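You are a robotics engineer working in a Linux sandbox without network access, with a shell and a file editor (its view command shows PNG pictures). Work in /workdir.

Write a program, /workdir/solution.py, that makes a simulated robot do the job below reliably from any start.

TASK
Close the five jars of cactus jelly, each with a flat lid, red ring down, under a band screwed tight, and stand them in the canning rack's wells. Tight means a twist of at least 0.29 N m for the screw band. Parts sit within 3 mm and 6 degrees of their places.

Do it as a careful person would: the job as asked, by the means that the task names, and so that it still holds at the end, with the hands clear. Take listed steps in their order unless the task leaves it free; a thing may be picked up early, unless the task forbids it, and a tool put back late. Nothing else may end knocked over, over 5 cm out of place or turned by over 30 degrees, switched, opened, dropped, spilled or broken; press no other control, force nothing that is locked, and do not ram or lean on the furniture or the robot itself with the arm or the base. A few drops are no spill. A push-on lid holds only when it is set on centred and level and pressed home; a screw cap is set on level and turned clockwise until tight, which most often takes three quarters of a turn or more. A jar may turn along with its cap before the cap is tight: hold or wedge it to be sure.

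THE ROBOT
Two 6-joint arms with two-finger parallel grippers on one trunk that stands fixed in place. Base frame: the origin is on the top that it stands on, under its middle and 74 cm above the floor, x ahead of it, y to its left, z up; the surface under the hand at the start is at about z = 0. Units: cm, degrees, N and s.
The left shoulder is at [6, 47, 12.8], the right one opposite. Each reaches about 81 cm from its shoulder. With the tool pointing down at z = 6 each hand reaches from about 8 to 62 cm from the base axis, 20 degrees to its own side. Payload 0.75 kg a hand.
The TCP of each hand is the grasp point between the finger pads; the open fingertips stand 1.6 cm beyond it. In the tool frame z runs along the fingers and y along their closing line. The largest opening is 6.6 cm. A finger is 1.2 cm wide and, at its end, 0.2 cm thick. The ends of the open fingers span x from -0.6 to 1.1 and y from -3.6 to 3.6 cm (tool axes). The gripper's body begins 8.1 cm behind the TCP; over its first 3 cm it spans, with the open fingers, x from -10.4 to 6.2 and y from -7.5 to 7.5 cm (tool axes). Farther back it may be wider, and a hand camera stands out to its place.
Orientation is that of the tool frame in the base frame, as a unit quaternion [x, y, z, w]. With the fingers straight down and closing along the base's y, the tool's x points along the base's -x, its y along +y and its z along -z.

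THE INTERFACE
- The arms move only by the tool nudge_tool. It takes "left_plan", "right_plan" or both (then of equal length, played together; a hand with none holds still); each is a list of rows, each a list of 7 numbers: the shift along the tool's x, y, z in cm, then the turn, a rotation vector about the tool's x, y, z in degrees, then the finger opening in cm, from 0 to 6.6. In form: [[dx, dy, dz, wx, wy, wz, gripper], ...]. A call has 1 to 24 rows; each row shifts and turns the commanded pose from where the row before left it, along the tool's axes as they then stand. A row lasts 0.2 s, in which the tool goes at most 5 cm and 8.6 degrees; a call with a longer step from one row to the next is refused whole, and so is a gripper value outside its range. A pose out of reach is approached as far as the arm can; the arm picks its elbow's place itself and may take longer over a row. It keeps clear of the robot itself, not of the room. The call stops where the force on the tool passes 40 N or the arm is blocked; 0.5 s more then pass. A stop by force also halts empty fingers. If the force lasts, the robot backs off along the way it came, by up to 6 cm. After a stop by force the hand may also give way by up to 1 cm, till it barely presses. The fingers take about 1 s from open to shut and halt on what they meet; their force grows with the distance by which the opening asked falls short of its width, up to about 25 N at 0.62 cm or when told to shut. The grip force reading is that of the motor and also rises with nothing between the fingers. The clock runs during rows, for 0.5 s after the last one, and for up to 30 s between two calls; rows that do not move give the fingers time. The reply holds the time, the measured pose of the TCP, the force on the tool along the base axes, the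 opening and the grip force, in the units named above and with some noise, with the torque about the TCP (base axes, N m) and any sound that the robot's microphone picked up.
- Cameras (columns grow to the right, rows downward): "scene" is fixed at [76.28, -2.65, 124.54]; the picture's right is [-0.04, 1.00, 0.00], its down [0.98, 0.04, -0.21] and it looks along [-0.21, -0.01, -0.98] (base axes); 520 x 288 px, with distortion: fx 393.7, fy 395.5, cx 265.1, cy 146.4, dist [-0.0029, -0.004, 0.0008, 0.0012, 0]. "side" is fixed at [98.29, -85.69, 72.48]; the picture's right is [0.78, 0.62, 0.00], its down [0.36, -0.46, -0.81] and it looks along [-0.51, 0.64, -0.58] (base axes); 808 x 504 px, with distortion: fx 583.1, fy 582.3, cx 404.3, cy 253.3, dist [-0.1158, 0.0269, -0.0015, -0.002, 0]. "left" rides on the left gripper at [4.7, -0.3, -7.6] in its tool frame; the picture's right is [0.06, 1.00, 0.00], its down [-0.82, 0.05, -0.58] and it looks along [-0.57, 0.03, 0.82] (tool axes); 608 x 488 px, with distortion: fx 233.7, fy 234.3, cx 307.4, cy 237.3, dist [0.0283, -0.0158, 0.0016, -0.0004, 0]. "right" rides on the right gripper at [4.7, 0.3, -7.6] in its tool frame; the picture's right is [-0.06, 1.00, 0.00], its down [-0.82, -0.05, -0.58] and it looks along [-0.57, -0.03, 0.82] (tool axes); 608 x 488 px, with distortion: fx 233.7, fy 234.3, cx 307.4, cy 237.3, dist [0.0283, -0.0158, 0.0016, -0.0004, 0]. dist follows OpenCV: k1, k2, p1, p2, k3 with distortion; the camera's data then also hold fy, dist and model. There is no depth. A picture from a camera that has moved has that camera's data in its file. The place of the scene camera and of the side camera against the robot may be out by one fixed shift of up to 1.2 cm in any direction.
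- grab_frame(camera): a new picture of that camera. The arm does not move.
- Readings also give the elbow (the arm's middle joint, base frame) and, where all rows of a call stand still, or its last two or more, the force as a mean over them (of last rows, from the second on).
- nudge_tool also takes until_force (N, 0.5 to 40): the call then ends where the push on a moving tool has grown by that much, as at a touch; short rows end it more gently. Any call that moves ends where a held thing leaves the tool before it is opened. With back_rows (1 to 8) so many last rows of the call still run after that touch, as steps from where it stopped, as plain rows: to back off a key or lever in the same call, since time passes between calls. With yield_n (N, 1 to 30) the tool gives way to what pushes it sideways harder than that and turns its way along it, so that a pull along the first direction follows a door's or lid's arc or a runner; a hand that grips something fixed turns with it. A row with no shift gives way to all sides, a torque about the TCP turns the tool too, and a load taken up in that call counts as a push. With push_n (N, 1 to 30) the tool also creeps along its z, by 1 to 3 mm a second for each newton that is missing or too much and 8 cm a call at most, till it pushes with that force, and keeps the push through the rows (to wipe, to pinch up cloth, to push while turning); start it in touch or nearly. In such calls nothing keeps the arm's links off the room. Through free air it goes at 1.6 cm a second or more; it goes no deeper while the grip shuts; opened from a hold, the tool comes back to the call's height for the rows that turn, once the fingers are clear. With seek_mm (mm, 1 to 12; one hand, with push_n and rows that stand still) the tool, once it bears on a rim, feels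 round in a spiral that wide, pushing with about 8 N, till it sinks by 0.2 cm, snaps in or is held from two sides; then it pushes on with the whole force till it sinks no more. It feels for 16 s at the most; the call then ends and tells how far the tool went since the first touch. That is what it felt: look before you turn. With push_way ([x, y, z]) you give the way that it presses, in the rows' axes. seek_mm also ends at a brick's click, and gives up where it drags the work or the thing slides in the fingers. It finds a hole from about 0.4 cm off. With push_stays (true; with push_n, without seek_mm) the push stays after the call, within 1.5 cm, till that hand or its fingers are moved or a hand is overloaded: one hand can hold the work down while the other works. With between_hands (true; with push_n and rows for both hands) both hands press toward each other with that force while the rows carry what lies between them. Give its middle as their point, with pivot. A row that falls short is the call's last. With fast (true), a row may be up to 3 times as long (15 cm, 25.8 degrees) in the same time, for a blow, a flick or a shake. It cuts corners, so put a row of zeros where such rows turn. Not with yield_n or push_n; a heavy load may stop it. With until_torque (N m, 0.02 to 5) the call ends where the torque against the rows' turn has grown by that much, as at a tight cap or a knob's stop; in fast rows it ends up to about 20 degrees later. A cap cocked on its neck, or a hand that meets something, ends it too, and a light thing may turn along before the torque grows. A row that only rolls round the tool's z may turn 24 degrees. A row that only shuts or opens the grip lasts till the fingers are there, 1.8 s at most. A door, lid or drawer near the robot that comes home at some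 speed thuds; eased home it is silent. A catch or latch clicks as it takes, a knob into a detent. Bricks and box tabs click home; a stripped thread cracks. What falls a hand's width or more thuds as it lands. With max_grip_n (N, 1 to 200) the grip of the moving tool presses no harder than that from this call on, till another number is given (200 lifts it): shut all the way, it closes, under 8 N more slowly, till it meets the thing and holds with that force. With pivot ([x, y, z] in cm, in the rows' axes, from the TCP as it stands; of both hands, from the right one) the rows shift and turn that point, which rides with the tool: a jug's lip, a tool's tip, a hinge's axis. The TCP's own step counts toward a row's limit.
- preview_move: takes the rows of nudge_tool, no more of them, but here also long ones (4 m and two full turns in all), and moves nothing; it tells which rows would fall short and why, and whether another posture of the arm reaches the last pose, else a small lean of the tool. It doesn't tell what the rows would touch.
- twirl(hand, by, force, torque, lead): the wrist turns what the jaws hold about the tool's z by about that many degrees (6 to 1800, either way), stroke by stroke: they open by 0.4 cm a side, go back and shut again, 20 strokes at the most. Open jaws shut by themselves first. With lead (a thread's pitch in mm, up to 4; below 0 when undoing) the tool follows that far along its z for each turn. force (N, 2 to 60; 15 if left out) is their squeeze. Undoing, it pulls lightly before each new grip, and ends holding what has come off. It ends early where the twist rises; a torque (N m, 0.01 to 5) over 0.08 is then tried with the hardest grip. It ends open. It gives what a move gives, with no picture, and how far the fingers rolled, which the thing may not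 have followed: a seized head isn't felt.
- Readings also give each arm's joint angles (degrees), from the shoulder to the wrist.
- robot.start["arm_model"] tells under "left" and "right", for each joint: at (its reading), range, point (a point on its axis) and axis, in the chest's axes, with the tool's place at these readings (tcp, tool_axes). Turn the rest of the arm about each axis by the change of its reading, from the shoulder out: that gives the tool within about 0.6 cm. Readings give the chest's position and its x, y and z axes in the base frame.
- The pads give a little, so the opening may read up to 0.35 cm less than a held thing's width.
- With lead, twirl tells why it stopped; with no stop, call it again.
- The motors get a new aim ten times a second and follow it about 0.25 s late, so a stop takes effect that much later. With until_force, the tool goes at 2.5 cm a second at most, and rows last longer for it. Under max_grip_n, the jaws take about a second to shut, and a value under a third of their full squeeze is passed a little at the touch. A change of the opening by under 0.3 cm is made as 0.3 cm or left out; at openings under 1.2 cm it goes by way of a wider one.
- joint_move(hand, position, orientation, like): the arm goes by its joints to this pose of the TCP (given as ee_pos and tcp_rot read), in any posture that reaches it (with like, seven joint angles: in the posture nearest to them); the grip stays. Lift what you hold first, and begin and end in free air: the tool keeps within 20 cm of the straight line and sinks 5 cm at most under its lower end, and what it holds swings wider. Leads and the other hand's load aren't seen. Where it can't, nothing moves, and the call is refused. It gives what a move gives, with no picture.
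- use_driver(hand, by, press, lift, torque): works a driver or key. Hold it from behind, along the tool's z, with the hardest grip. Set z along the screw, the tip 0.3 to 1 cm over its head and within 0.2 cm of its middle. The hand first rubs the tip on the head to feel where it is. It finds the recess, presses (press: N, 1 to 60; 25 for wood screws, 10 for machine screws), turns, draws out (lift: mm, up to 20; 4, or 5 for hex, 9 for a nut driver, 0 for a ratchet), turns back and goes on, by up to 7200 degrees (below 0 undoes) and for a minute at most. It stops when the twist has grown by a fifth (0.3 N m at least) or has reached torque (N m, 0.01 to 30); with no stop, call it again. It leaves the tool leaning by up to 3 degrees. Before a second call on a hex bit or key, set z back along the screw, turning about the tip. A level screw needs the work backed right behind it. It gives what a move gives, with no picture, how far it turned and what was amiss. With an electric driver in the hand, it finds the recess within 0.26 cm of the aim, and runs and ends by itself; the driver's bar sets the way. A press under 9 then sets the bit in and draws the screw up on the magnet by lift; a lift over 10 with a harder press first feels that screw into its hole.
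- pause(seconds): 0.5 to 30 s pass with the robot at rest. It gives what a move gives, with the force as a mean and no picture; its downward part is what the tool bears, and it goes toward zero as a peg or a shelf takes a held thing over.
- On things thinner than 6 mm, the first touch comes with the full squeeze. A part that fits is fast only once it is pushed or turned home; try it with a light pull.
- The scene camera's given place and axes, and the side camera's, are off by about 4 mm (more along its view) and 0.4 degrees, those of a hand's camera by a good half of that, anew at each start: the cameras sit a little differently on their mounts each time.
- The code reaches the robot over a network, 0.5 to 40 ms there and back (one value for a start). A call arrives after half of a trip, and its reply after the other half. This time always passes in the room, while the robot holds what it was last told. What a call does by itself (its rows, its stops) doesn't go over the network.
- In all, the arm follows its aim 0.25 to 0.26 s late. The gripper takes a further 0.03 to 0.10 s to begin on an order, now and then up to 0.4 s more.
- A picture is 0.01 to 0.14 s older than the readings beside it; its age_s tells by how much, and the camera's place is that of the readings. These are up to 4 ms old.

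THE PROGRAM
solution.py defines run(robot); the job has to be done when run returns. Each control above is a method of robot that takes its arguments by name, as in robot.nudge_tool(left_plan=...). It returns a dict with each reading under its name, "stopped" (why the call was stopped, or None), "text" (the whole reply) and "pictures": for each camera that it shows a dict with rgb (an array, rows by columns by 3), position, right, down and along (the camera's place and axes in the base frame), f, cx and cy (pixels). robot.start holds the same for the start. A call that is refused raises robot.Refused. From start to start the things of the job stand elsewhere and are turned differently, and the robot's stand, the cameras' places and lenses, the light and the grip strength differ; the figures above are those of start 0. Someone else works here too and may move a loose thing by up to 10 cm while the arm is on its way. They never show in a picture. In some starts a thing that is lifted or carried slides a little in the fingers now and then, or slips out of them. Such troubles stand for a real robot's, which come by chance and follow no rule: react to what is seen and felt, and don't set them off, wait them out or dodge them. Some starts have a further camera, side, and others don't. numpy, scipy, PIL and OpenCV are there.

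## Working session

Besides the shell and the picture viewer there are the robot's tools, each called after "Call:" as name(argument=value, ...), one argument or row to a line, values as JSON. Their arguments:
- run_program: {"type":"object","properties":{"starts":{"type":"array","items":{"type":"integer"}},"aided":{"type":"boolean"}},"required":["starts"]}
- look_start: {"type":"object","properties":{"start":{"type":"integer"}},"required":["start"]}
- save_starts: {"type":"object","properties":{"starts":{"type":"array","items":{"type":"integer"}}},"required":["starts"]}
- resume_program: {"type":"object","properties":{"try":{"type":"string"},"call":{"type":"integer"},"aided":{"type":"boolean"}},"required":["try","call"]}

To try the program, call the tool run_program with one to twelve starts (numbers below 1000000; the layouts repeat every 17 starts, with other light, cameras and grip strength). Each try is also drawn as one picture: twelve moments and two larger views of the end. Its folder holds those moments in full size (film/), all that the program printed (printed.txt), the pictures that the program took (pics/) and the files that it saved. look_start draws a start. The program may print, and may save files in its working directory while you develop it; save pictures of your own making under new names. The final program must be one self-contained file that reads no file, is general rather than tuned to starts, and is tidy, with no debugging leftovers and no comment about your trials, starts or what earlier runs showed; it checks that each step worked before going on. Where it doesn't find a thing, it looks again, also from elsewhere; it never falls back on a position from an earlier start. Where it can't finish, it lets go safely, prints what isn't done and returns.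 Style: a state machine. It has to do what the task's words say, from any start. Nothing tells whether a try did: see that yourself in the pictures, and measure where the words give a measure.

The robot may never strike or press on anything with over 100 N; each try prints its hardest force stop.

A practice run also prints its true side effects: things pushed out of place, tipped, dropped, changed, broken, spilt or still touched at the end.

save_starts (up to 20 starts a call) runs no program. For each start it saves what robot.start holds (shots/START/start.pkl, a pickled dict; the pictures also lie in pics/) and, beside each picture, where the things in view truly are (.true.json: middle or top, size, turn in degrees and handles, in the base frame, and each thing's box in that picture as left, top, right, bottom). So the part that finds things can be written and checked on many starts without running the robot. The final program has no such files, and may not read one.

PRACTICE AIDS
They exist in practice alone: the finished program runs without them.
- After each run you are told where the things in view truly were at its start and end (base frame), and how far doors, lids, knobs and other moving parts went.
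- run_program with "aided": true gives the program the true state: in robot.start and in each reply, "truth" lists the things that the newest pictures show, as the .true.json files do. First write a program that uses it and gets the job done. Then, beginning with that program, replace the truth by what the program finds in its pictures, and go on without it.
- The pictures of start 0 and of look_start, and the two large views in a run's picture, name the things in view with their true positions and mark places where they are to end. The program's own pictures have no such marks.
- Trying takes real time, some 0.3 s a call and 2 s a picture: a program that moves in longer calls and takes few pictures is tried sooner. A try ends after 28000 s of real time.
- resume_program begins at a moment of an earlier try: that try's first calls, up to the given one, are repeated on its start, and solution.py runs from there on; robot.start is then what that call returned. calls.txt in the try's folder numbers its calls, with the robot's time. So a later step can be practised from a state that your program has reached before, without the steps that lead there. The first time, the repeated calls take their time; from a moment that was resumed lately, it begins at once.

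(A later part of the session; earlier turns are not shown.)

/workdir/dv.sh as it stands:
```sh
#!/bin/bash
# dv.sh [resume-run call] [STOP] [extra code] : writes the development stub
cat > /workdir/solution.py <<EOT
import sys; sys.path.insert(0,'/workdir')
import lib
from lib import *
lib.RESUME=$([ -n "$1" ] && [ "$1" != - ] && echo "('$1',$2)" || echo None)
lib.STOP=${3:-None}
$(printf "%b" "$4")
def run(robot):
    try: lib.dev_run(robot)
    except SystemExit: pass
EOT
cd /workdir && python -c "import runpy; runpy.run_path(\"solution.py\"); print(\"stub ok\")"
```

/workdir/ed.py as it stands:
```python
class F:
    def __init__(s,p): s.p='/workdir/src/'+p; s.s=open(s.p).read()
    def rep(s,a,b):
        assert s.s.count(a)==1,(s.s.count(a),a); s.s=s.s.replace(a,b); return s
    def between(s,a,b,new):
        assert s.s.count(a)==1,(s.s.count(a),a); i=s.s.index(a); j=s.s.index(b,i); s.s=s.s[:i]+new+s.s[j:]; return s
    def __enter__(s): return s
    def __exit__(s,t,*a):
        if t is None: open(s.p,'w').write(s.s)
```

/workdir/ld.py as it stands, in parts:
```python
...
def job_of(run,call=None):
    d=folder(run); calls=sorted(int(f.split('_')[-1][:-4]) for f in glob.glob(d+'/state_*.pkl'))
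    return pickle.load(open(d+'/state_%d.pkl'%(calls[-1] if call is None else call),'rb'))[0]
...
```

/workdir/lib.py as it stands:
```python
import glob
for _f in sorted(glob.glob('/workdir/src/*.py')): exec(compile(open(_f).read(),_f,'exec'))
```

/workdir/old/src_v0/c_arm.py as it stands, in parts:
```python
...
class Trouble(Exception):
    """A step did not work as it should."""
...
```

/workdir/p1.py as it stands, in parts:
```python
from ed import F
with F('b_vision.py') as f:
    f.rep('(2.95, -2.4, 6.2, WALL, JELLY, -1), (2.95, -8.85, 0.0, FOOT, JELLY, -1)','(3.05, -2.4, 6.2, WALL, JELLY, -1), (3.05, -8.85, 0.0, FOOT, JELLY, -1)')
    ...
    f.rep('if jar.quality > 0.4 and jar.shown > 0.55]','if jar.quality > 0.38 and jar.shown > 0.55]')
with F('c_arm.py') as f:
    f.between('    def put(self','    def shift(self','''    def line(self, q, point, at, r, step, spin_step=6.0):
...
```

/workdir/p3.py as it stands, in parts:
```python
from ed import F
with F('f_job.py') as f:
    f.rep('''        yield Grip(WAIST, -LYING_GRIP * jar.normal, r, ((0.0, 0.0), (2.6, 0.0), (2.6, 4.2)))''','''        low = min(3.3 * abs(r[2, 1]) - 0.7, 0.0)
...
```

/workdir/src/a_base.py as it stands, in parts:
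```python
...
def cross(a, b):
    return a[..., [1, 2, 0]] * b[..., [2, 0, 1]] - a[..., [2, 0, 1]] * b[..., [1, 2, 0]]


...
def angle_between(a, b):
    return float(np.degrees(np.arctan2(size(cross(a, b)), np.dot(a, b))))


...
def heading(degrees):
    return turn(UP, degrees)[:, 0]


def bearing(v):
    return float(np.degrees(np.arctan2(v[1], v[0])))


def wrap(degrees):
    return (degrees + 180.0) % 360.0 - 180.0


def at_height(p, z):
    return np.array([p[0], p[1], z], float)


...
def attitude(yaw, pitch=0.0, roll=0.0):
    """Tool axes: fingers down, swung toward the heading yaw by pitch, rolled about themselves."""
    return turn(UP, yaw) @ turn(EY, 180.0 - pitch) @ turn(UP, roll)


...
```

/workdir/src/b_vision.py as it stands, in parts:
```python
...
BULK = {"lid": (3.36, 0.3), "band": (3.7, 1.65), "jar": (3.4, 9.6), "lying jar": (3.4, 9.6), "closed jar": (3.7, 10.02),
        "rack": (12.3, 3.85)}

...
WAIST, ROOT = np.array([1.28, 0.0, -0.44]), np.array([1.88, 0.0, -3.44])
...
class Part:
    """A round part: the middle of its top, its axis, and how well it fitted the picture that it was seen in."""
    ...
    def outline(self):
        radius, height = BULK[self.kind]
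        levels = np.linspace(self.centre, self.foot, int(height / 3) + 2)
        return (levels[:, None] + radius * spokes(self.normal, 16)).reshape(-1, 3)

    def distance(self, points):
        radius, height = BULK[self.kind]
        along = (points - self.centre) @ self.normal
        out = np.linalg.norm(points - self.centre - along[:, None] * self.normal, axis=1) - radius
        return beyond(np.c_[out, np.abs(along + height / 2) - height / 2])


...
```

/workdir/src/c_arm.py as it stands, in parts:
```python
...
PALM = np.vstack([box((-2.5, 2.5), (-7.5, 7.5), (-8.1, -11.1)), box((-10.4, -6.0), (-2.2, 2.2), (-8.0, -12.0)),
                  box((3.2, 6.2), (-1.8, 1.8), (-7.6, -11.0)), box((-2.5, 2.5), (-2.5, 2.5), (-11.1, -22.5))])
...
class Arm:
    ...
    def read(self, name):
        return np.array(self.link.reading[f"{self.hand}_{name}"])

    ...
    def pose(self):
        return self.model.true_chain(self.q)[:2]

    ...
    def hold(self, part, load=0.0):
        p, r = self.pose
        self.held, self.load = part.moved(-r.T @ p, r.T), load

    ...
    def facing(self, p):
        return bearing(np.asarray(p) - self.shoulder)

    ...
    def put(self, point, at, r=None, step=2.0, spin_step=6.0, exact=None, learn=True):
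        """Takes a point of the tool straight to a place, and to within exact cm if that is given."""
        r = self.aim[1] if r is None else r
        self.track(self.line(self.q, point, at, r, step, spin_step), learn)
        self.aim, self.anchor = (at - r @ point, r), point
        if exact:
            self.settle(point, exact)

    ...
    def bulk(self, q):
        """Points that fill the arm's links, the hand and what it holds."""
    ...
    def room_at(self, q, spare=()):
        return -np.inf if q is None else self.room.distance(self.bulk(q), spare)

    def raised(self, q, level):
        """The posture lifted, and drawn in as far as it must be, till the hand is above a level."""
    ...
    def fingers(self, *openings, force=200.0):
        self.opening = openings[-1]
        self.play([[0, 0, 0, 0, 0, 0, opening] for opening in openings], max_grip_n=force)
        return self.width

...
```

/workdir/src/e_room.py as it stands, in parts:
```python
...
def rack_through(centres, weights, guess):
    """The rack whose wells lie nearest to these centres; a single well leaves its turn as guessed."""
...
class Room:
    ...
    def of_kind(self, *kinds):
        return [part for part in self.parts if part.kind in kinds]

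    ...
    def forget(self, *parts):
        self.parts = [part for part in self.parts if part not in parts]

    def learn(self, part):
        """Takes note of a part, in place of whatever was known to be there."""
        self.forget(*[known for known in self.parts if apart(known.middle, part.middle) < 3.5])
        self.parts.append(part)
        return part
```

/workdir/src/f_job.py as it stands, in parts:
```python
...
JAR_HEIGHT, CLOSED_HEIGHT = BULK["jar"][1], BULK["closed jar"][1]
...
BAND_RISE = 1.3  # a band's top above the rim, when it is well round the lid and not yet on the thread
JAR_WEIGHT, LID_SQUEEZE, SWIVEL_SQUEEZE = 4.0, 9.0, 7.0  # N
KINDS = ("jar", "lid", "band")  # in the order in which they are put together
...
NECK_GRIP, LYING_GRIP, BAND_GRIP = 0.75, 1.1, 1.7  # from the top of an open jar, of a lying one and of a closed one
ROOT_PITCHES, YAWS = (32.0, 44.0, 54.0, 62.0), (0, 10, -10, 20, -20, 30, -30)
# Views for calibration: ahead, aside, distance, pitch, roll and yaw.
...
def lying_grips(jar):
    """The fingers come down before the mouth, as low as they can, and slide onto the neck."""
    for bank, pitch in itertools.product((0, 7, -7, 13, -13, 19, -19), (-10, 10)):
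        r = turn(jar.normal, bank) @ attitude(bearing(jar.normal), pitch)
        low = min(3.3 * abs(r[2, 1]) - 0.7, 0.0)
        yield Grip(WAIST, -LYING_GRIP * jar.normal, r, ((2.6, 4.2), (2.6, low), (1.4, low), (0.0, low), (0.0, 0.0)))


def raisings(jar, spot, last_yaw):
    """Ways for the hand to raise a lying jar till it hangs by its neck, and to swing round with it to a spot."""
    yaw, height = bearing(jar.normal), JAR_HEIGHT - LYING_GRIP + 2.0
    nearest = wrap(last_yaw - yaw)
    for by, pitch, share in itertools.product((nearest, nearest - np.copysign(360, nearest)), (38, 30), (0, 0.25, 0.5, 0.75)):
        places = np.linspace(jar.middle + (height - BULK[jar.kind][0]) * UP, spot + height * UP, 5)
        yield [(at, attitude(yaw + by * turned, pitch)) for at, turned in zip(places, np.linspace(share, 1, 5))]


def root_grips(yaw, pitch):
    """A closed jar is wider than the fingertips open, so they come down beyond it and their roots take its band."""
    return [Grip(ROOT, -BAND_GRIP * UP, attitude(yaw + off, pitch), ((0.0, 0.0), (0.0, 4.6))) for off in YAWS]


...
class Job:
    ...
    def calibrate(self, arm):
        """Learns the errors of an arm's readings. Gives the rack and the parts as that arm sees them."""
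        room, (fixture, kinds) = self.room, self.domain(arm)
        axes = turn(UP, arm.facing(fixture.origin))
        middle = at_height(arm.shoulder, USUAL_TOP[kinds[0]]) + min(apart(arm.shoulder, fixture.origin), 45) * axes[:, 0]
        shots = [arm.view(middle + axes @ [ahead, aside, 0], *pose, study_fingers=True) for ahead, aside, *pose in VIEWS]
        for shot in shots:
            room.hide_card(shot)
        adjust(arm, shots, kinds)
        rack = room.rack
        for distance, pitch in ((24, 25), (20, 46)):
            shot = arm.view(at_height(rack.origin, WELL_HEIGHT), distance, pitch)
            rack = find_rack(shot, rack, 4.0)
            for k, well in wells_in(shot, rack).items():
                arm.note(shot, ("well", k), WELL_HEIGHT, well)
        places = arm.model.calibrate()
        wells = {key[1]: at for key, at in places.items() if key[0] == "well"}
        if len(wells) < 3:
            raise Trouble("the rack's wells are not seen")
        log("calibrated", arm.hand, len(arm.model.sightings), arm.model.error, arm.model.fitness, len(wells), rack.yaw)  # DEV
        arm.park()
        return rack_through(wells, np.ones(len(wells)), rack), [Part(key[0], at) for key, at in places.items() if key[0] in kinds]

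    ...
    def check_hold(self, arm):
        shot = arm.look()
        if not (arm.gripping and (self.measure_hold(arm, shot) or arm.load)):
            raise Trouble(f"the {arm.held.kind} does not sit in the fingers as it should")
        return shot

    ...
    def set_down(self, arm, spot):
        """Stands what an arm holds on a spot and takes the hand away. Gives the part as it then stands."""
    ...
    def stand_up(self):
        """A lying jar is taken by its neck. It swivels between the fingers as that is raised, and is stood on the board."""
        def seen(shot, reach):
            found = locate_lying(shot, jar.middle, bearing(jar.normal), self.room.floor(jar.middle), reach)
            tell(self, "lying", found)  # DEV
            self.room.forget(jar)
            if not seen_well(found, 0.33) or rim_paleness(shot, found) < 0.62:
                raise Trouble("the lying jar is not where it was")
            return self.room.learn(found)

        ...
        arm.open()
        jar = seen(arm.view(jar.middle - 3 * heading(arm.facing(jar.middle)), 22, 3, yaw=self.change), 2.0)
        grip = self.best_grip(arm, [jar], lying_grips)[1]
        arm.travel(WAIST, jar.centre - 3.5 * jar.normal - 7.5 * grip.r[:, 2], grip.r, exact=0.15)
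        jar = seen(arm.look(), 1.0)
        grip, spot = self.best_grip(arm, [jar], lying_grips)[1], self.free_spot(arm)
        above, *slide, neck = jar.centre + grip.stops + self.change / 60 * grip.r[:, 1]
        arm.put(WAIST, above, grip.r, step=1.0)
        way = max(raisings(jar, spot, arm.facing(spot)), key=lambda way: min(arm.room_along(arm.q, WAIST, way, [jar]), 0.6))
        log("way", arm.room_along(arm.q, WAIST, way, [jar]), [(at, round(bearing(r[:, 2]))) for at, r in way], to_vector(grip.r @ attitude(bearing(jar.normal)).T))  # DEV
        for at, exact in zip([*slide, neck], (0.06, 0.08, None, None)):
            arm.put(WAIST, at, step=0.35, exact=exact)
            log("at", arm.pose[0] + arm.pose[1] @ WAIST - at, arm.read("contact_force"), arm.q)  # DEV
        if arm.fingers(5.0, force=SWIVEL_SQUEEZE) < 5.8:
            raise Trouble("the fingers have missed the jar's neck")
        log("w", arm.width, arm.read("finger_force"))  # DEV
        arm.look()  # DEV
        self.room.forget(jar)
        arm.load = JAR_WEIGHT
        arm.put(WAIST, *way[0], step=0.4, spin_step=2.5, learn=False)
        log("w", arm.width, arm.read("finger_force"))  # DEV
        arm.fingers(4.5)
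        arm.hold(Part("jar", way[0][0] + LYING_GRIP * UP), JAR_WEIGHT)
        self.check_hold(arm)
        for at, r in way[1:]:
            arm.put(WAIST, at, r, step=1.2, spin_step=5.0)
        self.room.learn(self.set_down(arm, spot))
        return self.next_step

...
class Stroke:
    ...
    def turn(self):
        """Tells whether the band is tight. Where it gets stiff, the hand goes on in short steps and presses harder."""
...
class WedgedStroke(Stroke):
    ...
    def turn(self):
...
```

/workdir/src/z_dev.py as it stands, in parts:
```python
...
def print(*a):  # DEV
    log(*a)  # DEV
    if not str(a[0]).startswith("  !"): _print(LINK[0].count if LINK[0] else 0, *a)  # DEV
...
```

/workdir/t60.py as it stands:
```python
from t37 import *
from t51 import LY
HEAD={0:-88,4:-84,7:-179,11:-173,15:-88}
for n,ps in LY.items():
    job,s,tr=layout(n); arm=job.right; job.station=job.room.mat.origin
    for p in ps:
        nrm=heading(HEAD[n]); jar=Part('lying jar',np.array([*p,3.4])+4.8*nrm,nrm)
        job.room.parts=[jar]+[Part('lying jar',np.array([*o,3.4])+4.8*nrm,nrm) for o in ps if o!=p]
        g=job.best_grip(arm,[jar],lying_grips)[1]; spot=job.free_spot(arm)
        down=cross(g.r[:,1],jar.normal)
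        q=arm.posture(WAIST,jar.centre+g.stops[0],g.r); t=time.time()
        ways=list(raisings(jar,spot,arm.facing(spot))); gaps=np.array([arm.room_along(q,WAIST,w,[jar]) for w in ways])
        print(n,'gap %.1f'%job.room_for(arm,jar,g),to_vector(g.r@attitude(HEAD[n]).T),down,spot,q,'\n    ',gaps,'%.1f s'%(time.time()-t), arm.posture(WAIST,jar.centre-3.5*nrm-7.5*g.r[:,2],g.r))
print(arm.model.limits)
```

Call:
run_program(
  starts=[0,4,7,11,15],
  aided=true,
)

```text
start 0: the program ran to its end; ended at 143 s after 75 calls; force stops 0; side effects: cj jar3 is still touched; picture: runs/084_start0/film.png
truly, at the start (base frame, cm): canning rack middle [45.5, -4.0, 1.9], turned 92.0 degrees; jelly jar middle [60.8, -47.2, 5.8], turned -63.0 degrees; flat lid middle [59.2, 17.0, 2.4], turned 89.0 degrees; jelly jar middle [55.9, -27.6, 5.8], turned 163.0 degrees; flat lid middle [59.3, 27.4, 2.4], turned 89.0 degrees; jelly jar middle [45.8, -31.3, 5.8], turned 0.0 degrees; flat lid middle [59.4, 37.8, 2.4], turned 89.0 degrees; jelly jar middle [32.1, -56.2, 3.4], turned 2.0 degrees; flat lid middle [59.5, 48.2, 2.4], turned 89.0 degrees; jelly jar middle [35.0, -34.8, 5.8], turned -8.0 degrees; flat lid middle [48.2, 22.3, 2.4], turned 89.0 degrees; screw band middle [37.2, 17.2, 1.8], turned 89.0 degrees; screw band middle [35.6, 28.2, 1.8], turned -80.0 degrees; screw band middle [37.4, 38.0, 1.8], turned 89.0 degrees; screw band middle [32.9, 51.1, 1.5], turned 91.0 degrees; screw band middle [48.4, 44.2, 1.8], turned 45.0 degrees
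truly, at the end (base frame, cm): canning rack middle [45.5, -4.0, 1.9], turned 92.0 degrees; jelly jar middle [60.8, -47.2, 5.8], turned -63.0 degrees; flat lid middle [59.2, 17.0, 2.4], turned 89.0 degrees; jelly jar middle [55.9, -27.6, 5.8], turned 163.0 degrees; flat lid middle [59.3, 27.4, 2.4], turned 89.0 degrees; jelly jar middle [45.8, -31.3, 5.8], turned 0.0 degrees; flat lid middle [59.4, 37.8, 2.4], turned 89.0 degrees; jelly jar middle [32.3, -57.0, 5.3], turned 81.0 degrees; flat lid middle [59.5, 48.2, 2.4], turned 89.0 degrees; jelly jar middle [35.0, -34.8, 5.8], turned -8.0 degrees; flat lid middle [48.2, 22.3, 2.4], turned 89.0 degrees; screw band middle [37.2, 17.2, 1.8], turned 89.0 degrees; screw band middle [35.6, 28.2, 1.8], turned -80.0 degrees; screw band middle [37.4, 38.0, 1.8], turned 89.0 degrees; screw band middle [32.9, 51.1, 1.5], turned 91.0 degrees; screw band middle [48.4, 44.2, 1.8], turned 45.0 degrees
75 Trouble: stopped in row 22 (right hand): the held thing left the tool

start 4: the program ran to its end; ended at 147 s after 75 calls; force stops 0; side effects: none; picture: runs/084_start4/film.png
truly, at the start (base frame, cm): canning rack middle [48.2, -8.7, 1.9], turned 89.0 degrees; jelly jar middle [50.2, -28.9, 5.8], turned -85.0 degrees; flat lid middle [62.1, 10.5, 2.4], turned 88.0 degrees; jelly jar middle [43.3, -47.5, 5.8], turned -151.0 degrees; flat lid middle [62.5, 20.8, 2.4], turned 88.0 degrees; jelly jar middle [67.0, -29.1, 5.8], turned -114.0 degrees; flat lid middle [63.0, 31.2, 2.4], turned 88.0 degrees; jelly jar middle [64.4, -62.7, 3.4], turned 6.0 degrees; flat lid middle [63.4, 41.6, 2.4], turned 88.0 degrees; jelly jar middle [40.5, -29.8, 5.8], turned -89.0 degrees; flat lid middle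 [51.3, 16.1, 2.4], turned 88.0 degrees; screw band middle [40.1, 11.4, 1.8], turned 88.0 degrees; screw band middle [42.7, 20.8, 1.8], turned 170.0 degrees; screw band middle [41.0, 32.1, 1.8], turned 88.0 degrees; screw band middle [38.7, 43.9, 1.8], turned -144.0 degrees; screw band middle [52.4, 47.4, 1.6], turned -34.0 degrees
truly, at the end (base frame, cm): canning rack middle [48.2, -8.7, 1.9], turned 89.0 degrees; jelly jar middle [50.2, -28.9, 5.8], turned -85.0 degrees; flat lid middle [62.1, 10.5, 2.4], turned 88.0 degrees; jelly jar middle [43.3, -47.5, 5.8], turned -151.0 degrees; flat lid middle [62.5, 20.8, 2.4], turned 88.0 degrees; jelly jar middle [67.0, -29.1, 5.8], turned -114.0 degrees; flat lid middle [63.0, 31.2, 2.4], turned 88.0 degrees; jelly jar middle [65.0, -60.7, 4.8], turned 75.0 degrees; flat lid middle [63.4, 41.6, 2.4], turned 88.0 degrees; jelly jar middle [40.5, -29.8, 5.8], turned -89.0 degrees; flat lid middle [51.3, 16.1, 2.4], turned 88.0 degrees; screw band middle [40.1, 11.4, 1.8], turned 88.0 degrees; screw band middle [42.7, 20.8, 1.8], turned 170.0 degrees; screw band middle [41.0, 32.1, 1.8], turned 88.0 degrees; screw band middle [38.7, 43.9, 1.8], turned -144.0 degrees; screw band middle [52.4, 47.4, 1.6], turned -34.0 degrees
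75 Trouble: stopped in row 21 (right hand): the held thing left the tool

start 7: the program ran to its end; ended at 109 s after 51 calls; force stops 0; side effects: none; picture: runs/084_start7/film.png
truly, at the start (base frame, cm): canning rack middle [49.3, -11.5, 1.9], turned 84.0 degrees; jelly jar middle [52.9, -35.5, 5.8], turned 135.0 degrees; flat lid middle [62.4, 11.2, 2.4], turned 88.0 degrees; jelly jar middle [67.9, -33.0, 5.8], turned -100.0 degrees; flat lid middle [62.7, 21.6, 2.4], turned 88.0 degrees; jelly jar middle [51.3, -53.7, 5.8], turned 16.0 degrees; flat lid middle [63.0, 32.0, 2.4], turned 88.0 degrees; jelly jar middle [42.1, -47.2, 5.8], turned 172.0 degrees; flat lid middle [63.3, 42.4, 2.4], turned 88.0 degrees; jelly jar middle [28.3, -37.9, 3.4], turned 91.0 degrees; flat lid middle [51.6, 16.7, 2.4], turned 88.0 degrees; screw band middle [39.5, 34.6, 1.8], turned 151.0 degrees; screw band middle [40.3, 13.5, 1.8], turned 47.0 degrees; screw band middle [50.6, 26.4, 1.8], turned 11.0 degrees; screw band middle [51.4, 47.2, 1.8], turned -169.0 degrees; screw band middle [52.2, 37.5, 1.8], turned 88.0 degrees
truly, at the end (base frame, cm): canning rack middle [49.3, -11.5, 1.9], turned 84.0 degrees; jelly jar middle [52.9, -35.5, 5.8], turned 135.0 degrees; flat lid middle [62.4, 11.2, 2.4], turned 88.0 degrees; jelly jar middle [67.9, -33.0, 5.8], turned -100.0 degrees; flat lid middle [62.7, 21.6, 2.4], turned 88.0 degrees; jelly jar middle [51.3, -53.7, 5.8], turned 16.0 degrees; flat lid middle [63.0, 32.0, 2.4], turned 88.0 degrees; jelly jar middle [42.1, -47.2, 5.8], turned 172.0 degrees; flat lid middle [63.3, 42.4, 2.4], turned 88.0 degrees; jelly jar middle [28.3, -37.9, 3.4], turned 91.0 degrees; flat lid middle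 [51.6, 16.7, 2.4], turned 88.0 degrees; screw band middle [39.5, 34.6, 1.8], turned 151.0 degrees; screw band middle [40.3, 13.5, 1.8], turned 47.0 degrees; screw band middle [50.6, 26.4, 1.8], turned 11.0 degrees; screw band middle [51.4, 47.2, 1.8], turned -169.0 degrees; screw band middle [52.2, 37.5, 1.8], turned 88.0 degrees

start 11: the program ran to its end; ended at 169 s after 85 calls; force stops 0; side effects: none; picture: runs/084_start11/film.png
truly, at the start (base frame, cm): canning rack middle [53.7, -10.9, 1.9], turned 87.0 degrees; jelly jar middle [64.4, -48.0, 5.8], turned 137.0 degrees; flat lid middle [65.1, 10.1, 2.4], turned 91.0 degrees; jelly jar middle [59.3, -36.6, 5.8], turned 138.0 degrees; flat lid middle [65.0, 20.5, 2.4], turned 91.0 degrees; jelly jar middle [51.9, -53.3, 5.8], turned -60.0 degrees; flat lid middle [64.9, 30.9, 2.4], turned 91.0 degrees; jelly jar middle [27.3, -53.0, 3.4], turned 97.0 degrees; flat lid middle [64.7, 41.3, 2.4], turned 91.0 degrees; jelly jar middle [41.9, -37.3, 5.8], turned 129.0 degrees; flat lid middle [54.0, 15.2, 2.4], turned 91.0 degrees; screw band middle [43.1, 9.8, 1.8], turned 91.0 degrees; screw band middle [43.0, 20.2, 1.8], turned 91.0 degrees; screw band middle [42.9, 30.6, 1.8], turned 91.0 degrees; screw band middle [39.1, 45.8, 1.5], turned -143.0 degrees; screw band middle [52.1, 43.3, 1.8], turned -2.0 degrees
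truly, at the end (base frame, cm): canning rack middle [53.7, -10.9, 1.9], turned 87.0 degrees; jelly jar middle [64.4, -48.0, 5.8], turned 137.0 degrees; flat lid middle [65.1, 10.1, 2.4], turned 91.0 degrees; jelly jar middle [59.3, -36.6, 5.8], turned 138.0 degrees; flat lid middle [65.0, 20.5, 2.4], turned 91.0 degrees; jelly jar middle [51.9, -53.3, 5.8], turned -60.0 degrees; flat lid middle [64.9, 30.9, 2.4], turned 91.0 degrees; jelly jar middle [27.3, -53.6, 3.4], turned 95.0 degrees; flat lid middle [64.7, 41.3, 2.4], turned 91.0 degrees; jelly jar middle [41.9, -37.3, 5.8], turned 129.0 degrees; flat lid middle [54.0, 15.2, 2.4], turned 91.0 degrees; screw band middle [43.1, 9.8, 1.8], turned 91.0 degrees; screw band middle [43.0, 20.2, 1.8], turned 91.0 degrees; screw band middle [42.9, 30.6, 1.8], turned 91.0 degrees; screw band middle [39.1, 45.8, 1.5], turned -143.0 degrees; screw band middle [52.1, 43.3, 1.8], turned -2.0 degrees
85 Trouble: stopped in row 3 (right hand): the held thing left the tool

start 15: the program ran to its end; ended at 154 s after 81 calls; force stops 0; side effects: cj jar4 is still touched; picture: runs/084_start15/film.png
truly, at the start (base frame, cm): canning rack middle [47.9, -4.5, 1.9], turned 91.0 degrees; jelly jar middle [31.8, -34.9, 5.8], turned 115.0 degrees; flat lid middle [60.5, 16.0, 2.4], turned 92.0 degrees; jelly jar middle [47.0, -23.3, 5.8], turned -22.0 degrees; flat lid middle [60.1, 26.4, 2.4], turned 92.0 degrees; jelly jar middle [56.6, -48.6, 5.8], turned -134.0 degrees; flat lid middle [59.6, 36.8, 2.4], turned 92.0 degrees; jelly jar middle [44.9, -58.4, 3.4], turned -177.0 degrees; flat lid middle [59.2, 47.2, 2.4], turned 92.0 degrees; jelly jar middle [33.1, -58.5, 3.4], turned 1.0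 degrees; flat lid middle [49.3, 20.7, 2.4], turned 92.0 degrees; screw band middle [38.5, 15.0, 1.8], turned 92.0 degrees; screw band middle [38.1, 25.4, 1.8], turned 92.0 degrees; screw band middle [37.8, 38.3, 1.8], turned 86.0 degrees; screw band middle [30.8, 51.1, 1.4], turned -2.0 degrees; screw band middle [41.9, 49.5, 1.8], turned 66.0 degrees
truly, at the end (base frame, cm): canning rack middle [47.9, -4.5, 1.9], turned 91.0 degrees; jelly jar middle [31.8, -34.9, 5.8], turned 115.0 degrees; flat lid middle [60.5, 16.0, 2.4], turned 92.0 degrees; jelly jar middle [47.0, -23.3, 5.8], turned -22.0 degrees; flat lid middle [60.1, 26.4, 2.4], turned 92.0 degrees; jelly jar middle [56.6, -48.6, 5.8], turned -134.0 degrees; flat lid middle [59.6, 36.8, 2.4], turned 92.0 degrees; jelly jar middle [51.9, -58.6, 3.4], turned 178.0 degrees; flat lid middle [59.2, 47.2, 2.4], turned 92.0 degrees; jelly jar middle [50.4, -42.2, 6.6], turned 22.0 degrees; flat lid middle [49.3, 20.7, 2.4], turned 92.0 degrees; screw band middle [38.5, 15.0, 1.8], turned 92.0 degrees; screw band middle [38.1, 25.4, 1.8], turned 92.0 degrees; screw band middle [37.8, 38.3, 1.8], turned 86.0 degrees; screw band middle [30.8, 51.1, 1.4], turned -2.0 degrees; screw band middle [41.9, 49.5, 1.8], turned 66.0 degrees
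81 Trouble: stopped in row 8 (right hand): the held thing left the tool
```

```bash
cd /workdir; for s in 0 4 7 11 15; do echo "--- $s"; grep -v calibrated runs/084_start$s/log.txt | tail -n +5 | grep -v "==\|station" | sed 's/\[(array.*)\]//' | cut -c1-230; done; grep calibrated runs/084_start7/log.txt
```

```text
--- 0
55 new lying jar [ 32.69 -61.24   3.4 ] lean 90.0 q 0.60 0.74 | true [32.1, -56.2, 3.4] d [ 0.43 -0.24 -0.  ] tilt 90
57 lying lying jar [ 32.37 -61.11   3.4 ] lean 90.0 q 0.49 1.00 | true [32.1, -56.2, 3.4] d [ 0.28 -0.11 -0.  ] tilt 90
60 lying lying jar [ 32.61 -61.15   3.4 ] lean 90.0 q 0.44 0.90 | true [32.1, -56.2, 3.4] d [ 0.33 -0.15  0.  ] tilt 90
61 way 0.8189047572297903  [9.99 0.37 0.  ]
67 at [ 0.03  0.01 -0.  ] [-2.4  0.8 -0.4] [-38.05   9.68 121.13  11.7   56.71  42.39]
70 at [-0.02  0.03  0.02] [-2.   0.6  2.8] [-36.64   8.72 122.6   12.3   56.48  43.69]
71 at [-0.03 -0.01  0.1 ] [ 5.4 -4.6 -1.1] [-34.65   7.29 124.44  12.5   55.7   45.33]
72 at [ 0.02 -0.1  -0.07] [-0.9 -0.5 -5.2] [-34.64   6.3  124.4   12.26  55.99  45.67]
73 w 6.24 7.7
75   ! stop 75 ['right_ee_pos: [31.88, -57.94, 10.81]', 'right_contact_force: [-3.6, -0.1, -0.5]', 'right_gripper_width: 5.73', 'right_elbow: [6.7, -46.99, 43.41]', "right joints allow a turn about the tool's z of: [60.0, -280.0]"
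75 Trouble: stopped in row 22 (right hand): the held thing left the tool
--- 4
59 new lying jar [ 63.61 -68.32   3.4 ] lean 90.0 q 0.74 1.00 | true [64.4, -62.7, 3.4] d [-1.26 -0.84 -0.  ] tilt 90
61 lying lying jar [ 63.77 -68.28   3.4 ] lean 90.0 q 0.70 1.00 | true [64.4, -62.7, 3.4] d [-1.14 -0.81 -0.  ] tilt 90
65 lying lying jar [ 63.71 -68.37   3.4 ] lean 90.0 q 0.54 1.00 | true [64.4, -62.7, 3.4] d [-1.15 -0.89  0.  ] tilt 90
66 way 1.086778898467333  [ -8.65 -13.87  -1.13]
68 at [ 0.11 -0.1   0.43] [-7.8  3.1 -0.6] [-21.96  52.92  43.42  -0.1   64.62  63.72]
70 at [-0.01  0.02  0.07] [-5.9  1.7 -1.5] [-20.76  50.93  47.92  -0.67  62.27  65.11]
71 at [ 0.08 -0.07  0.04] [13.3 -6.  -2.1] [-19.66  49.86  49.95  -0.64  61.78  66.48]
72 at [ 0.02 -0.03  0.06] [15.6 -5.3 -1. ] [-19.73  49.6   50.44  -0.29  61.46  65.98]
73 w 6.34 9.1
75   ! stop 75 ['right_ee_pos: [64.48, -64.21, 11.29]', 'right_contact_force: [4.5, -0.8, 0.8]', 'right_gripper_width: 4.96', 'right_elbow: [32.2, -49.8, 28.31]', "right joints allow a turn about the tool's z of: [90.0, -250.0]", 
75 Trouble: stopped in row 21 (right hand): the held thing left the tool
--- 7
--- 11
64 new lid [64.76 10.23  2.67] lean 0.6 q 0.67 1.00 | true [65.1, 10.1, 2.4] d [-0.34  0.13  0.09] tilt 0
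69 new lying jar [ 22.8  -54.02   3.4 ] lean 90.0 q 0.57 0.75 | true [27.3, -53.0, 3.4] d [ 0.24 -0.3   0.  ] tilt 90
71 lying lying jar [ 22.83 -53.89   3.4 ] lean 90.0 q 0.63 1.00 | true [27.3, -53.0, 3.4] d [ 0.28 -0.23 -0.  ] tilt 90
75 lying lying jar [ 22.71 -53.78   3.4 ] lean 90.0 q 0.60 0.97 | true [27.3, -53.0, 3.4] d [ 0.16 -0.14  0.  ] tilt 90
76 way 0.616500027323152  [ 1.34 -9.91  0.  ]
77   ! 77 ["row 5 (row 5: the arm would meet the robot's body; short by 0.3 cm and 0.0 degrees)"]
78   ! 78 ["row 1 (row 1: the arm would meet the robot's body; short by 3.1 cm and 4.0 degrees)"]
78 at [-0.02  0.09  3.6 ] [0.9 0.9 3.8] [-36.81 -35.6  156.54  11.28  52.62 130.31]
80 at [0.06 0.27 3.8 ] [ 2.9 -4.  -0.6] [-34.51 -33.16 154.93  12.73  51.89 130.98]
81 at [0.33 0.18 3.73] [ 0.9 -1.8  3.6] [-30.91 -29.95 153.3   12.63  49.24 134.69]
82 at [0.43 0.41 3.64] [-0.7 -2.1  2.6] [-29.93 -30.66 152.28  12.01  51.2  134.99]
83 w 6.08 6.8
85   ! stop 85 ['right_ee_pos: [24.35, -52.97, 10.42]', 'right_contact_force: [-0.1, 0.1, 0.7]', 'right_gripper_width: 4.99', 'right_elbow: [-3.39, -42.3, 41.5]', "right joints allow a turn about the tool's z of: [30.0, -310.0]", 
85 Trouble: stopped in row 3 (right hand): the held thing left the tool
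--- 15
55 new lying jar [ 32.9  -63.51   3.4 ] lean 90.0 q 0.62 0.66 | true [33.1, -58.5, 3.4] d [-0.15 -0.21 -0.  ] tilt 90
55 new lying jar [ 44.7  -63.54   3.4 ] lean 90.0 q 0.62 1.00 | true [44.9, -58.4, 3.4] d [-0.13 -0.34  0.  ] tilt 90
57 lying lying jar [ 32.84 -63.35   3.4 ] lean 90.0 q 0.62 1.00 | true [33.1, -58.5, 3.4] d [-0.21 -0.05 -0.  ] tilt 90
60 lying lying jar [ 32.91 -63.41   3.4 ] lean 90.0 q 0.57 1.00 | true [33.1, -58.5, 3.4] d [-0.14 -0.11  0.  ] tilt 90
61 way 1.3678958696163985  [10.   -0.12  0.  ]
67 at [0.04 0.01 0.04] [0.1 0.5 0.8] [-38.83  11.55 118.33   7.68  55.9   49.71]
71 at [-0.02 -0.01  0.01] [ 1.8 -2.4 -2.9] [-37.52  11.13 119.23   8.11  56.54  50.88]
72 at [-0.03  0.    0.06] [ 4.2 -5.4 -1.6] [-35.64   9.37 121.66   8.59  54.91  52.4 ]
73 at [ 0.08 -0.09  0.04] [-0.4 -0.8 -4.2] [-35.64   8.68 120.94   8.38  56.23  52.69]
74 w 6.24 7.5
76 w 5.89 6.7
78 hold jar q 0.15 0.70 moved [ 0.28 -0.02  0.01] 6.5 w 5.87 31.3 ahead/up [-1.62  2.29] True
78 hold jar q 0.52 0.79 moved [ 0.35  0.79 -1.59] 16.3 w 5.87 31.3 ahead/up [-2.43  0.69] True
78 hold jar [ 33.32 -57.81  10.01] lean 16.3 q 0.52 0.79 | true [33.5, -59.2, 5.4] d [-0.18  0.04  0.01] tilt 16
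81   ! stop 81 ['right_ee_pos: [52.47, -41.16, 12.39]', 'right_contact_force: [-3.8, -1.5, -1.3]', 'right_gripper_width: 4.49', 'right_elbow: [14.99, -44.39, 41.87]', "right joints allow a turn about the tool's z of: [100.0, -240.
81 Trouble: stopped in row 8 (right hand): the held thing left the tool
26 calibrated left 56 [-0.    0.12  0.02  1.9   0.02 -0.2   0.    0.    0.26  0.16  0.02 -0.1  -0.15 -0.18  0.  ] [0.26 0.42 0.2  0.24 0.26] 5 30.0
50 calibrated right 33 [-0.    0.32 -0.23 -2.76  2.7   5.21  0.    0.    0.13 -0.01  0.03  0.09  0.06  0.31  0.09] [0.3  0.47 0.15 0.12 0.15] 4 28.5
```

```bash
cd /workdir && cat > t62.py <<'E'
from ld import *
job=job_of('084_start7')
print([(p.centre) for p in job.room.of_kind('jar')])
from collections import Counter
for arm in job.arms:
    print(Counter(s[1] for s in arm.model.sightings).values())
E
OMP_NUM_THREADS=1 python -u t62.py; cat runs/084_start7/log.txt
```

```text
[array([ 50.43, -54.14,  10.59]), array([ 41.21, -47.62,  10.59]), array([ 52.05, -35.96,  10.57]), array([ 66.98, -33.41,  10.62]), array([ 32.25, -39.78,  10.59])]
dict_values([6, 5, 7, 9, 6, 4, 1, 5, 2, 1, 1, 2, 1, 2, 2, 2])
dict_values([6, 7, 7, 4, 1, 2, 2, 2, 2])
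0 == survey t 0 real 0
26 calibrated left 56 [-0.    0.12  0.02  1.9   0.02 -0.2   0.    0.    0.26  0.16  0.02 -0.1  -0.15 -0.18  0.  ] [0.26 0.42 0.2  0.24 0.26] 5 30.0
50 calibrated right 33 [-0.    0.32 -0.23 -2.76  2.7   5.21  0.    0.    0.13 -0.01  0.03  0.09  0.06  0.31  0.09] [0.3  0.47 0.15 0.12 0.15] 4 28.5
51 scene shift [ 0.11 -0.76  0.  ] [ 48.51 -11.91   0.  ]
51    left 0.10 29.52
51    right 0.68 29.74
51 == choose_station t 108 real 118
51 station [38.73 10.3   1.  ] 15
51 == next_step t 108 real 118
51 == take_band t 108 real 118
```

```bash
cd /workdir && cat > p4.py <<'E'
from ed import F
with F('f_job.py') as f:
    f.rep('JAR_WEIGHT, LID_SQUEEZE, SWIVEL_SQUEEZE = 4.0, 9.0, 7.0','JAR_WEIGHT, LID_SQUEEZE, SWIVEL_SQUEEZE = 4.0, 9.0, 9.0')
    f.rep('''        return rack_through(wells, np.ones(len(wells)), rack), [Part(key[0], at) for key, at in places.items() if key[0] in kinds]''',
'''        keys = [sighting[1] for sighting in arm.model.sightings]
        parts = [Part(key[0], at) for key, at in places.items() if key[0] in kinds and keys.count(key) > 1]
        return rack_through(wells, np.ones(len(wells)), rack), parts''')
    f.rep("(0, 7, -7, 13, -13, 19, -19), (-10, 10))","(0, 7, -7, 13, -13, 19, -19), (8, 0, 16))")
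    f.rep("((2.6, 4.2), (2.6, low), (1.4, low), (0.0, low), (0.0, 0.0))","((1.5, 4.2), (1.5, 1.9), (1.5, low), (0.0, low), (0.0, 0.0))")
    f.between('def raisings','def root_grips','''def raisings(jar, spot, last_yaw):
    """Ways to stand a lying jar up, as places of its neck and attitudes: round its foot, off the table, and round to a spot."""
    yaw, edge, neck = bearing(jar.normal), jar.foot - 3.2 * UP, jar.centre - LYING_GRIP * jar.normal
    arc = [edge + turn(cross(jar.normal, UP), angle) @ (neck - edge) for angle in (20, 40, 60)]
    nearest = wrap(last_yaw - yaw)
    for by, share in itertools.product((nearest, nearest - np.copysign(360, nearest)), (0, 0.2, 0.4)):
        places = [*arc, arc[-1] + 2 * UP, *np.linspace(arc[-1] + 8 * UP, spot + 15.5 * UP, 4)]
        turned = [0, share / 4, share / 2, *np.linspace(share, 1, 5)]
        yield [(at, attitude(yaw + by * part, pitch)) for at, part, pitch in zip(places, turned, (12, 12, 14, 42, 42, 42, 42, 42))]


''')
    f.between('''        for at, exact in zip([*slide''','''        self.room.learn(self.set_down(arm, spot))''','''        for at, exact in zip([*slide, neck], (0.06, 0.08, None, None)):
            arm.put(WAIST, at, step=0.35, exact=exact)
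            log("at", arm.pose[0] + arm.pose[1] @ WAIST - at, arm.read("contact_force"), arm.q)  # DEV
        if arm.fingers(5.0, force=SWIVEL_SQUEEZE) < 5.8:
            raise Trouble("the fingers have missed the jar's neck")
        log("w", arm.width, arm.read("finger_force"))  # DEV
        self.room.forget(jar)
        for at, r in way[:3]:
            arm.put(WAIST, at, r, step=0.4, spin_step=2.5, learn=False)
            log("w", arm.width, arm.read("finger_force"), arm.pose[0] + arm.pose[1] @ WAIST - at)  # DEV
        arm.fingers(4.5)
        arm.load = JAR_WEIGHT
        arm.put(WAIST, *way[3], step=0.4, spin_step=2.5, learn=False)
        arm.hold(Part("jar", way[3][0] + LYING_GRIP * UP), JAR_WEIGHT)
        self.check_hold(arm)
        for at, r in way[4:]:
            arm.put(WAIST, at, r, step=1.2, spin_step=5.0)
''')
    f.rep('''"""A lying jar is taken by its neck. It swivels between the fingers as that is raised, and is stood on the board."""''','''"""A lying jar is taken lightly by its neck and swivels as that is raised. Then it is gripped and stood on the board."""''')
with F('c_arm.py') as f:
    f.rep('''        return -np.inf if q is None else self.room.distance(self.bulk(q), spare)''','''        if q is None:
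            return -np.inf
        points, mount = self.bulk(q), Part("arm's foot", self.shoulder + 4 * UP)
        return min(self.room.distance(points, spare), mount.distance(points[:len(PALM)]).min())''')
with F('b_vision.py') as f:
    f.rep('''"rack": (12.3, 3.85)}''','''"rack": (12.3, 3.85), "arm's foot": (7.5, 17.0)}''')
E
python p4.py && OMP_NUM_THREADS=1 python -u t60.py 3 | head -12; python - <<'E'
import sys; sys.path.insert(0,'/workdir')
from lib import *
import builtins
j=Part('lying jar',[0,-4.8,3.4],heading(-90))
for at,r in next(raisings(j,np.array([20,20,1.]),0)): builtins.print(at,r[:,2])
E
```

```text
0 gap 13.9 [-8.   -0.28  0.  ] [ 0.  0. -1.] [ 52.41 -33.73   1.  ] [-26.33  -3.94 126.17  -8.63  54.28  66.45] 
     [1.25 1.22 1.19 -inf -inf -inf] 0.2 s [-17.15 -10.8  126.52  -8.52  61.91  74.67]
4 gap 23.0 [ -6.57 -13.74  -0.91] [ 0.22  0.02 -0.97] [ 52.72 -36.45   1.  ] [-20.07  54.94  32.29  -1.55  77.65  64.92] 
     [-inf -inf -inf -inf -inf -inf] 0.1 s [-16.16  41.8   51.16  -2.66  72.06  69.18]
7 gap 0.5 [ 6.67 16.1   0.98] [-0.    0.12 -0.99] [ 53.18 -39.56   1.  ] [  17.61  -16.08  139.92   11.71   70.09 -169.78] 
     [0.33 0.33 0.33 -inf -inf -inf] 0.3 s [  12.37   -8.8   126.26    9.99   77.2  -172.  ]
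11 gap 2.3 [ 4.96 16.71  0.98] [-0.01  0.12 -0.99] [ 51.27 -32.42   1.  ] [-22.28 -16.31 140.07  -1.93  73.54 150.5 ] 
     [-inf -inf -inf 1.24 1.24 1.24] 0.3 s [-17.86  -8.76 126.17  -0.54  79.98 154.27]
15 gap 2.6 [-8.   -0.28  0.  ] [ 0.  0. -1.] [ 52.08 -33.44   1.  ] [-21.22  17.32  97.39  -8.26  62.38  70.36] 
     [1.26 1.24 1.22 -inf -inf -inf] 0.2 s [-14.73  12.05  98.51  -8.26  67.33  76.25]
15 gap 2.6 [-8.   -0.28  0.  ] [ 0.  0. -1.] [ 52.08 -33.44   1.  ] [-29.27  -0.55 122.16  -8.36  54.52  63.29] 
     [1.23 1.21 1.17 -inf -inf -inf] 0.3 s [-20.88  -7.66 123.27  -8.34  61.52  70.86]
[-0.   -2.09  6.11] [ 0.   -0.21 -0.98]
[-0.    0.35  8.12] [ 0.   -0.21 -0.98]
[-0.    3.32  9.16] [ 0.   -0.24 -0.97]
[-0.    3.32 11.16] [ 0.   -0.67 -0.74]
[-0.    3.32 17.16] [ 0.26 -0.62 -0.74]
[ 6.67  8.88 16.94] [ 0.47 -0.47 -0.74]
[13.33 14.44 16.72] [ 0.62 -0.26 -0.74]
[20.  20.  16.5] [ 0.67  0.   -0.74]Traceback (most recent call last):
  File "/workdir/t60.py", line 14, in <module>
    print(arm.model.limits)
    ~~~~~^^^^^^^^^^^^^^^^^^
BrokenPipeError: [Errno 32] Broken pipe
```

```bash
cd /workdir && cat > p5.py <<'E'
from ed import F
with F('f_job.py') as f:
    f.between('def raisings','def root_grips','''def raisings(jar, grip, spot, last_yaw):
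    """Ways to stand a lying jar up, as places of its neck and attitudes: round its foot, off the table, and round to a spot."""
    yaw, across, swivel = bearing(jar.normal), grip.r[:, 1], angle_between(grip.r[:, 2], -jar.normal) - RAISED_PITCH
    edge, nearest = jar.foot + 3.2 * cross(across, jar.normal), wrap(last_yaw - yaw)
    arc = [edge + turn(across, -swivel * k / 3) @ (jar.centre + grip.offset - edge) for k in (1, 2, 3)]
    for by, share in itertools.product((nearest, nearest - np.copysign(360, nearest)), (0, 0.2, 0.4)):
        places = [at_height(arc[-1], jar.centre[2] + 7.6), *np.linspace(at_height(arc[-1], 16.5), at_height(spot, 16.5), 4)]
        turns = [attitude(yaw + by * part, RAISED_PITCH) for part in np.linspace(share, 1, 5)]
        yield [(at, grip.r) for at in arc] + list(zip(places, turns))


''')
    f.rep("raisings(jar, spot, arm.facing(spot))","raisings(jar, grip, spot, arm.facing(spot))")
    f.rep("ROOT_PITCHES, YAWS =","RAISED_PITCH = 42.0\nROOT_PITCHES, YAWS =")
E
python p5.py && sed -i 's/raisings(jar,spot/raisings(jar,g,spot/; s/^print(arm.model.limits)/print([w[0] for w in ways[0]])/' t60.py && OMP_NUM_THREADS=1 python -u t60.py 3
```

```text
0 gap 13.9 [-8.   -0.28  0.  ] [ 0.  0. -1.] [ 52.41 -33.73   1.  ] [-26.33  -3.94 126.17  -8.63  54.28  66.45] 
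     [1.24 1.21 1.17 -inf -inf -inf] 0.2 s [-17.15 -10.8  126.52  -8.52  61.91  74.67]
4 gap 23.0 [ -6.57 -13.74  -0.91] [ 0.22  0.02 -0.97] [ 52.72 -36.45   1.  ] [-20.07  54.94  32.29  -1.55  77.65  64.92] 
     [0.73 0.73 0.73 -inf -inf -inf] 0.2 s [-16.16  41.8   51.16  -2.66  72.06  69.18]
7 gap 0.5 [ 6.67 16.1   0.98] [-0.    0.12 -0.99] [ 53.18 -39.56   1.  ] [  17.61  -16.08  139.92   11.71   70.09 -169.78] 
     [0.83 0.83 0.83 -inf -inf -inf] 0.6 s [  12.37   -8.8   126.26    9.99   77.2  -172.  ]
11 gap 2.3 [ 4.96 16.71  0.98] [-0.01  0.12 -0.99] [ 51.27 -32.42   1.  ] [-22.28 -16.31 140.07  -1.93  73.54 150.5 ] 
     [-inf -inf -inf 1.24 1.24 1.22] 0.3 s [-17.86  -8.76 126.17  -0.54  79.98 154.27]
15 gap 2.6 [-8.   -0.28  0.  ] [ 0.  0. -1.] [ 52.08 -33.44   1.  ] [-21.22  17.32  97.39  -8.26  62.38  70.36] 
     [1.25 1.23 1.2  -inf -inf -inf] 0.2 s [-14.73  12.05  98.51  -8.26  67.33  76.25]
15 gap 2.6 [-8.   -0.28  0.  ] [ 0.  0. -1.] [ 52.08 -33.44   1.  ] [-29.27  -0.55 122.16  -8.36  54.52  63.29] 
     [1.22 1.2  1.15 -inf -inf -inf] 0.3 s [-20.88  -7.66 123.27  -8.34  61.52  70.86]
[array([ 33.18, -60.73,   5.95]), array([ 33.1 , -58.52,   7.9 ]), array([ 33.01, -55.8 ,   9.04]), array([ 33.01, -55.8 ,  11.  ]), array([ 33.01, -55.8 ,  16.5 ]), array([ 39.36, -48.35,  16.5 ]), array([ 45.72, -40.89,  16.5 ]), array([ 52.08, -33.44,  16.5 ])]
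```

```bash
cd /workdir && cat > p6.py <<'E'
from ed import F
with F('f_job.py') as f:
    f.rep('def raisings(jar, grip, spot, last_yaw):','def raisings(jar, grip, goal, last_yaw):')
    f.rep('off the table, and round to a spot."""','off the table, and round to a goal."""')
    f.rep('*np.linspace(at_height(arc[-1], 16.5), at_height(spot, 16.5), 4)]','*np.linspace(at_height(arc[-1], goal[2]), goal, 4)]')
    f.rep('''        way = max(raisings(jar, grip, spot, arm.facing(spot)), key''','''        others = [other.outline()[:, 2].max() for other in self.room.of_kind("jar", "lying jar") if other is not jar]
        ways = raisings(jar, grip, at_height(spot, max([2.5, *others]) + JAR_HEIGHT + 0.5), arm.facing(spot))
        way = max(ways, key''')
E
python p6.py && sed -i 's/raisings(jar,g,spot,/raisings(jar,g,at_height(spot,20.7),/' t60.py && OMP_NUM_THREADS=1 python -u t60.py 3 | grep "^  " && sed -i 's/20.7/12.6/' t60.py && OMP_NUM_THREADS=1 python -u t60.py 3 | grep "^  " && ./dv.sh - - "lambda job,name: name in ('take_jar','take_lid','take_band')" "lib.HALT=True\nimport e12"
```

```text
     [2.02 2.   1.97 -inf -inf -inf] 0.3 s [-17.15 -10.8  126.52  -8.52  61.91  74.67]
     [0.73 0.73 0.73 -inf -inf -inf] 0.2 s [-16.16  41.8   51.16  -2.66  72.06  69.18]
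     [0.83 0.83 0.83 -inf -inf -inf] 0.6 s [  12.37   -8.8   126.26    9.99   77.2  -172.  ]
     [-inf -inf -inf 2.02 2.02 2.01] 0.3 s [-17.86  -8.76 126.17  -0.54  79.98 154.27]
     [2.04 2.02 1.99 -inf -inf -inf] 0.2 s [-14.73  12.05  98.51  -8.26  67.33  76.25]
     [2.01 1.99 1.96 -inf -inf -inf] 0.3 s [-20.88  -7.66 123.27  -8.34  61.52  70.86]
     [0.5  0.47 0.38 -inf -inf -inf] 0.2 s [-17.15 -10.8  126.52  -8.52  61.91  74.67]
     [0.52 0.52 0.52 -inf -inf -inf] 0.2 s [-16.16  41.8   51.16  -2.66  72.06  69.18]
     [0.51 0.51 0.51 -inf -inf -inf] 0.6 s [  12.37   -8.8   126.26    9.99   77.2  -172.  ]
     [-inf -inf -inf 0.51 0.51 0.48] 0.3 s [-17.86  -8.76 126.17  -0.54  79.98 154.27]
     [0.52 0.5  0.44 -inf -inf -inf] 0.2 s [-14.73  12.05  98.51  -8.26  67.33  76.25]
     [0.48 0.45 0.35 -inf -inf -inf] 0.3 s [-20.88  -7.66 123.27  -8.34  61.52  70.86]
stub ok
```

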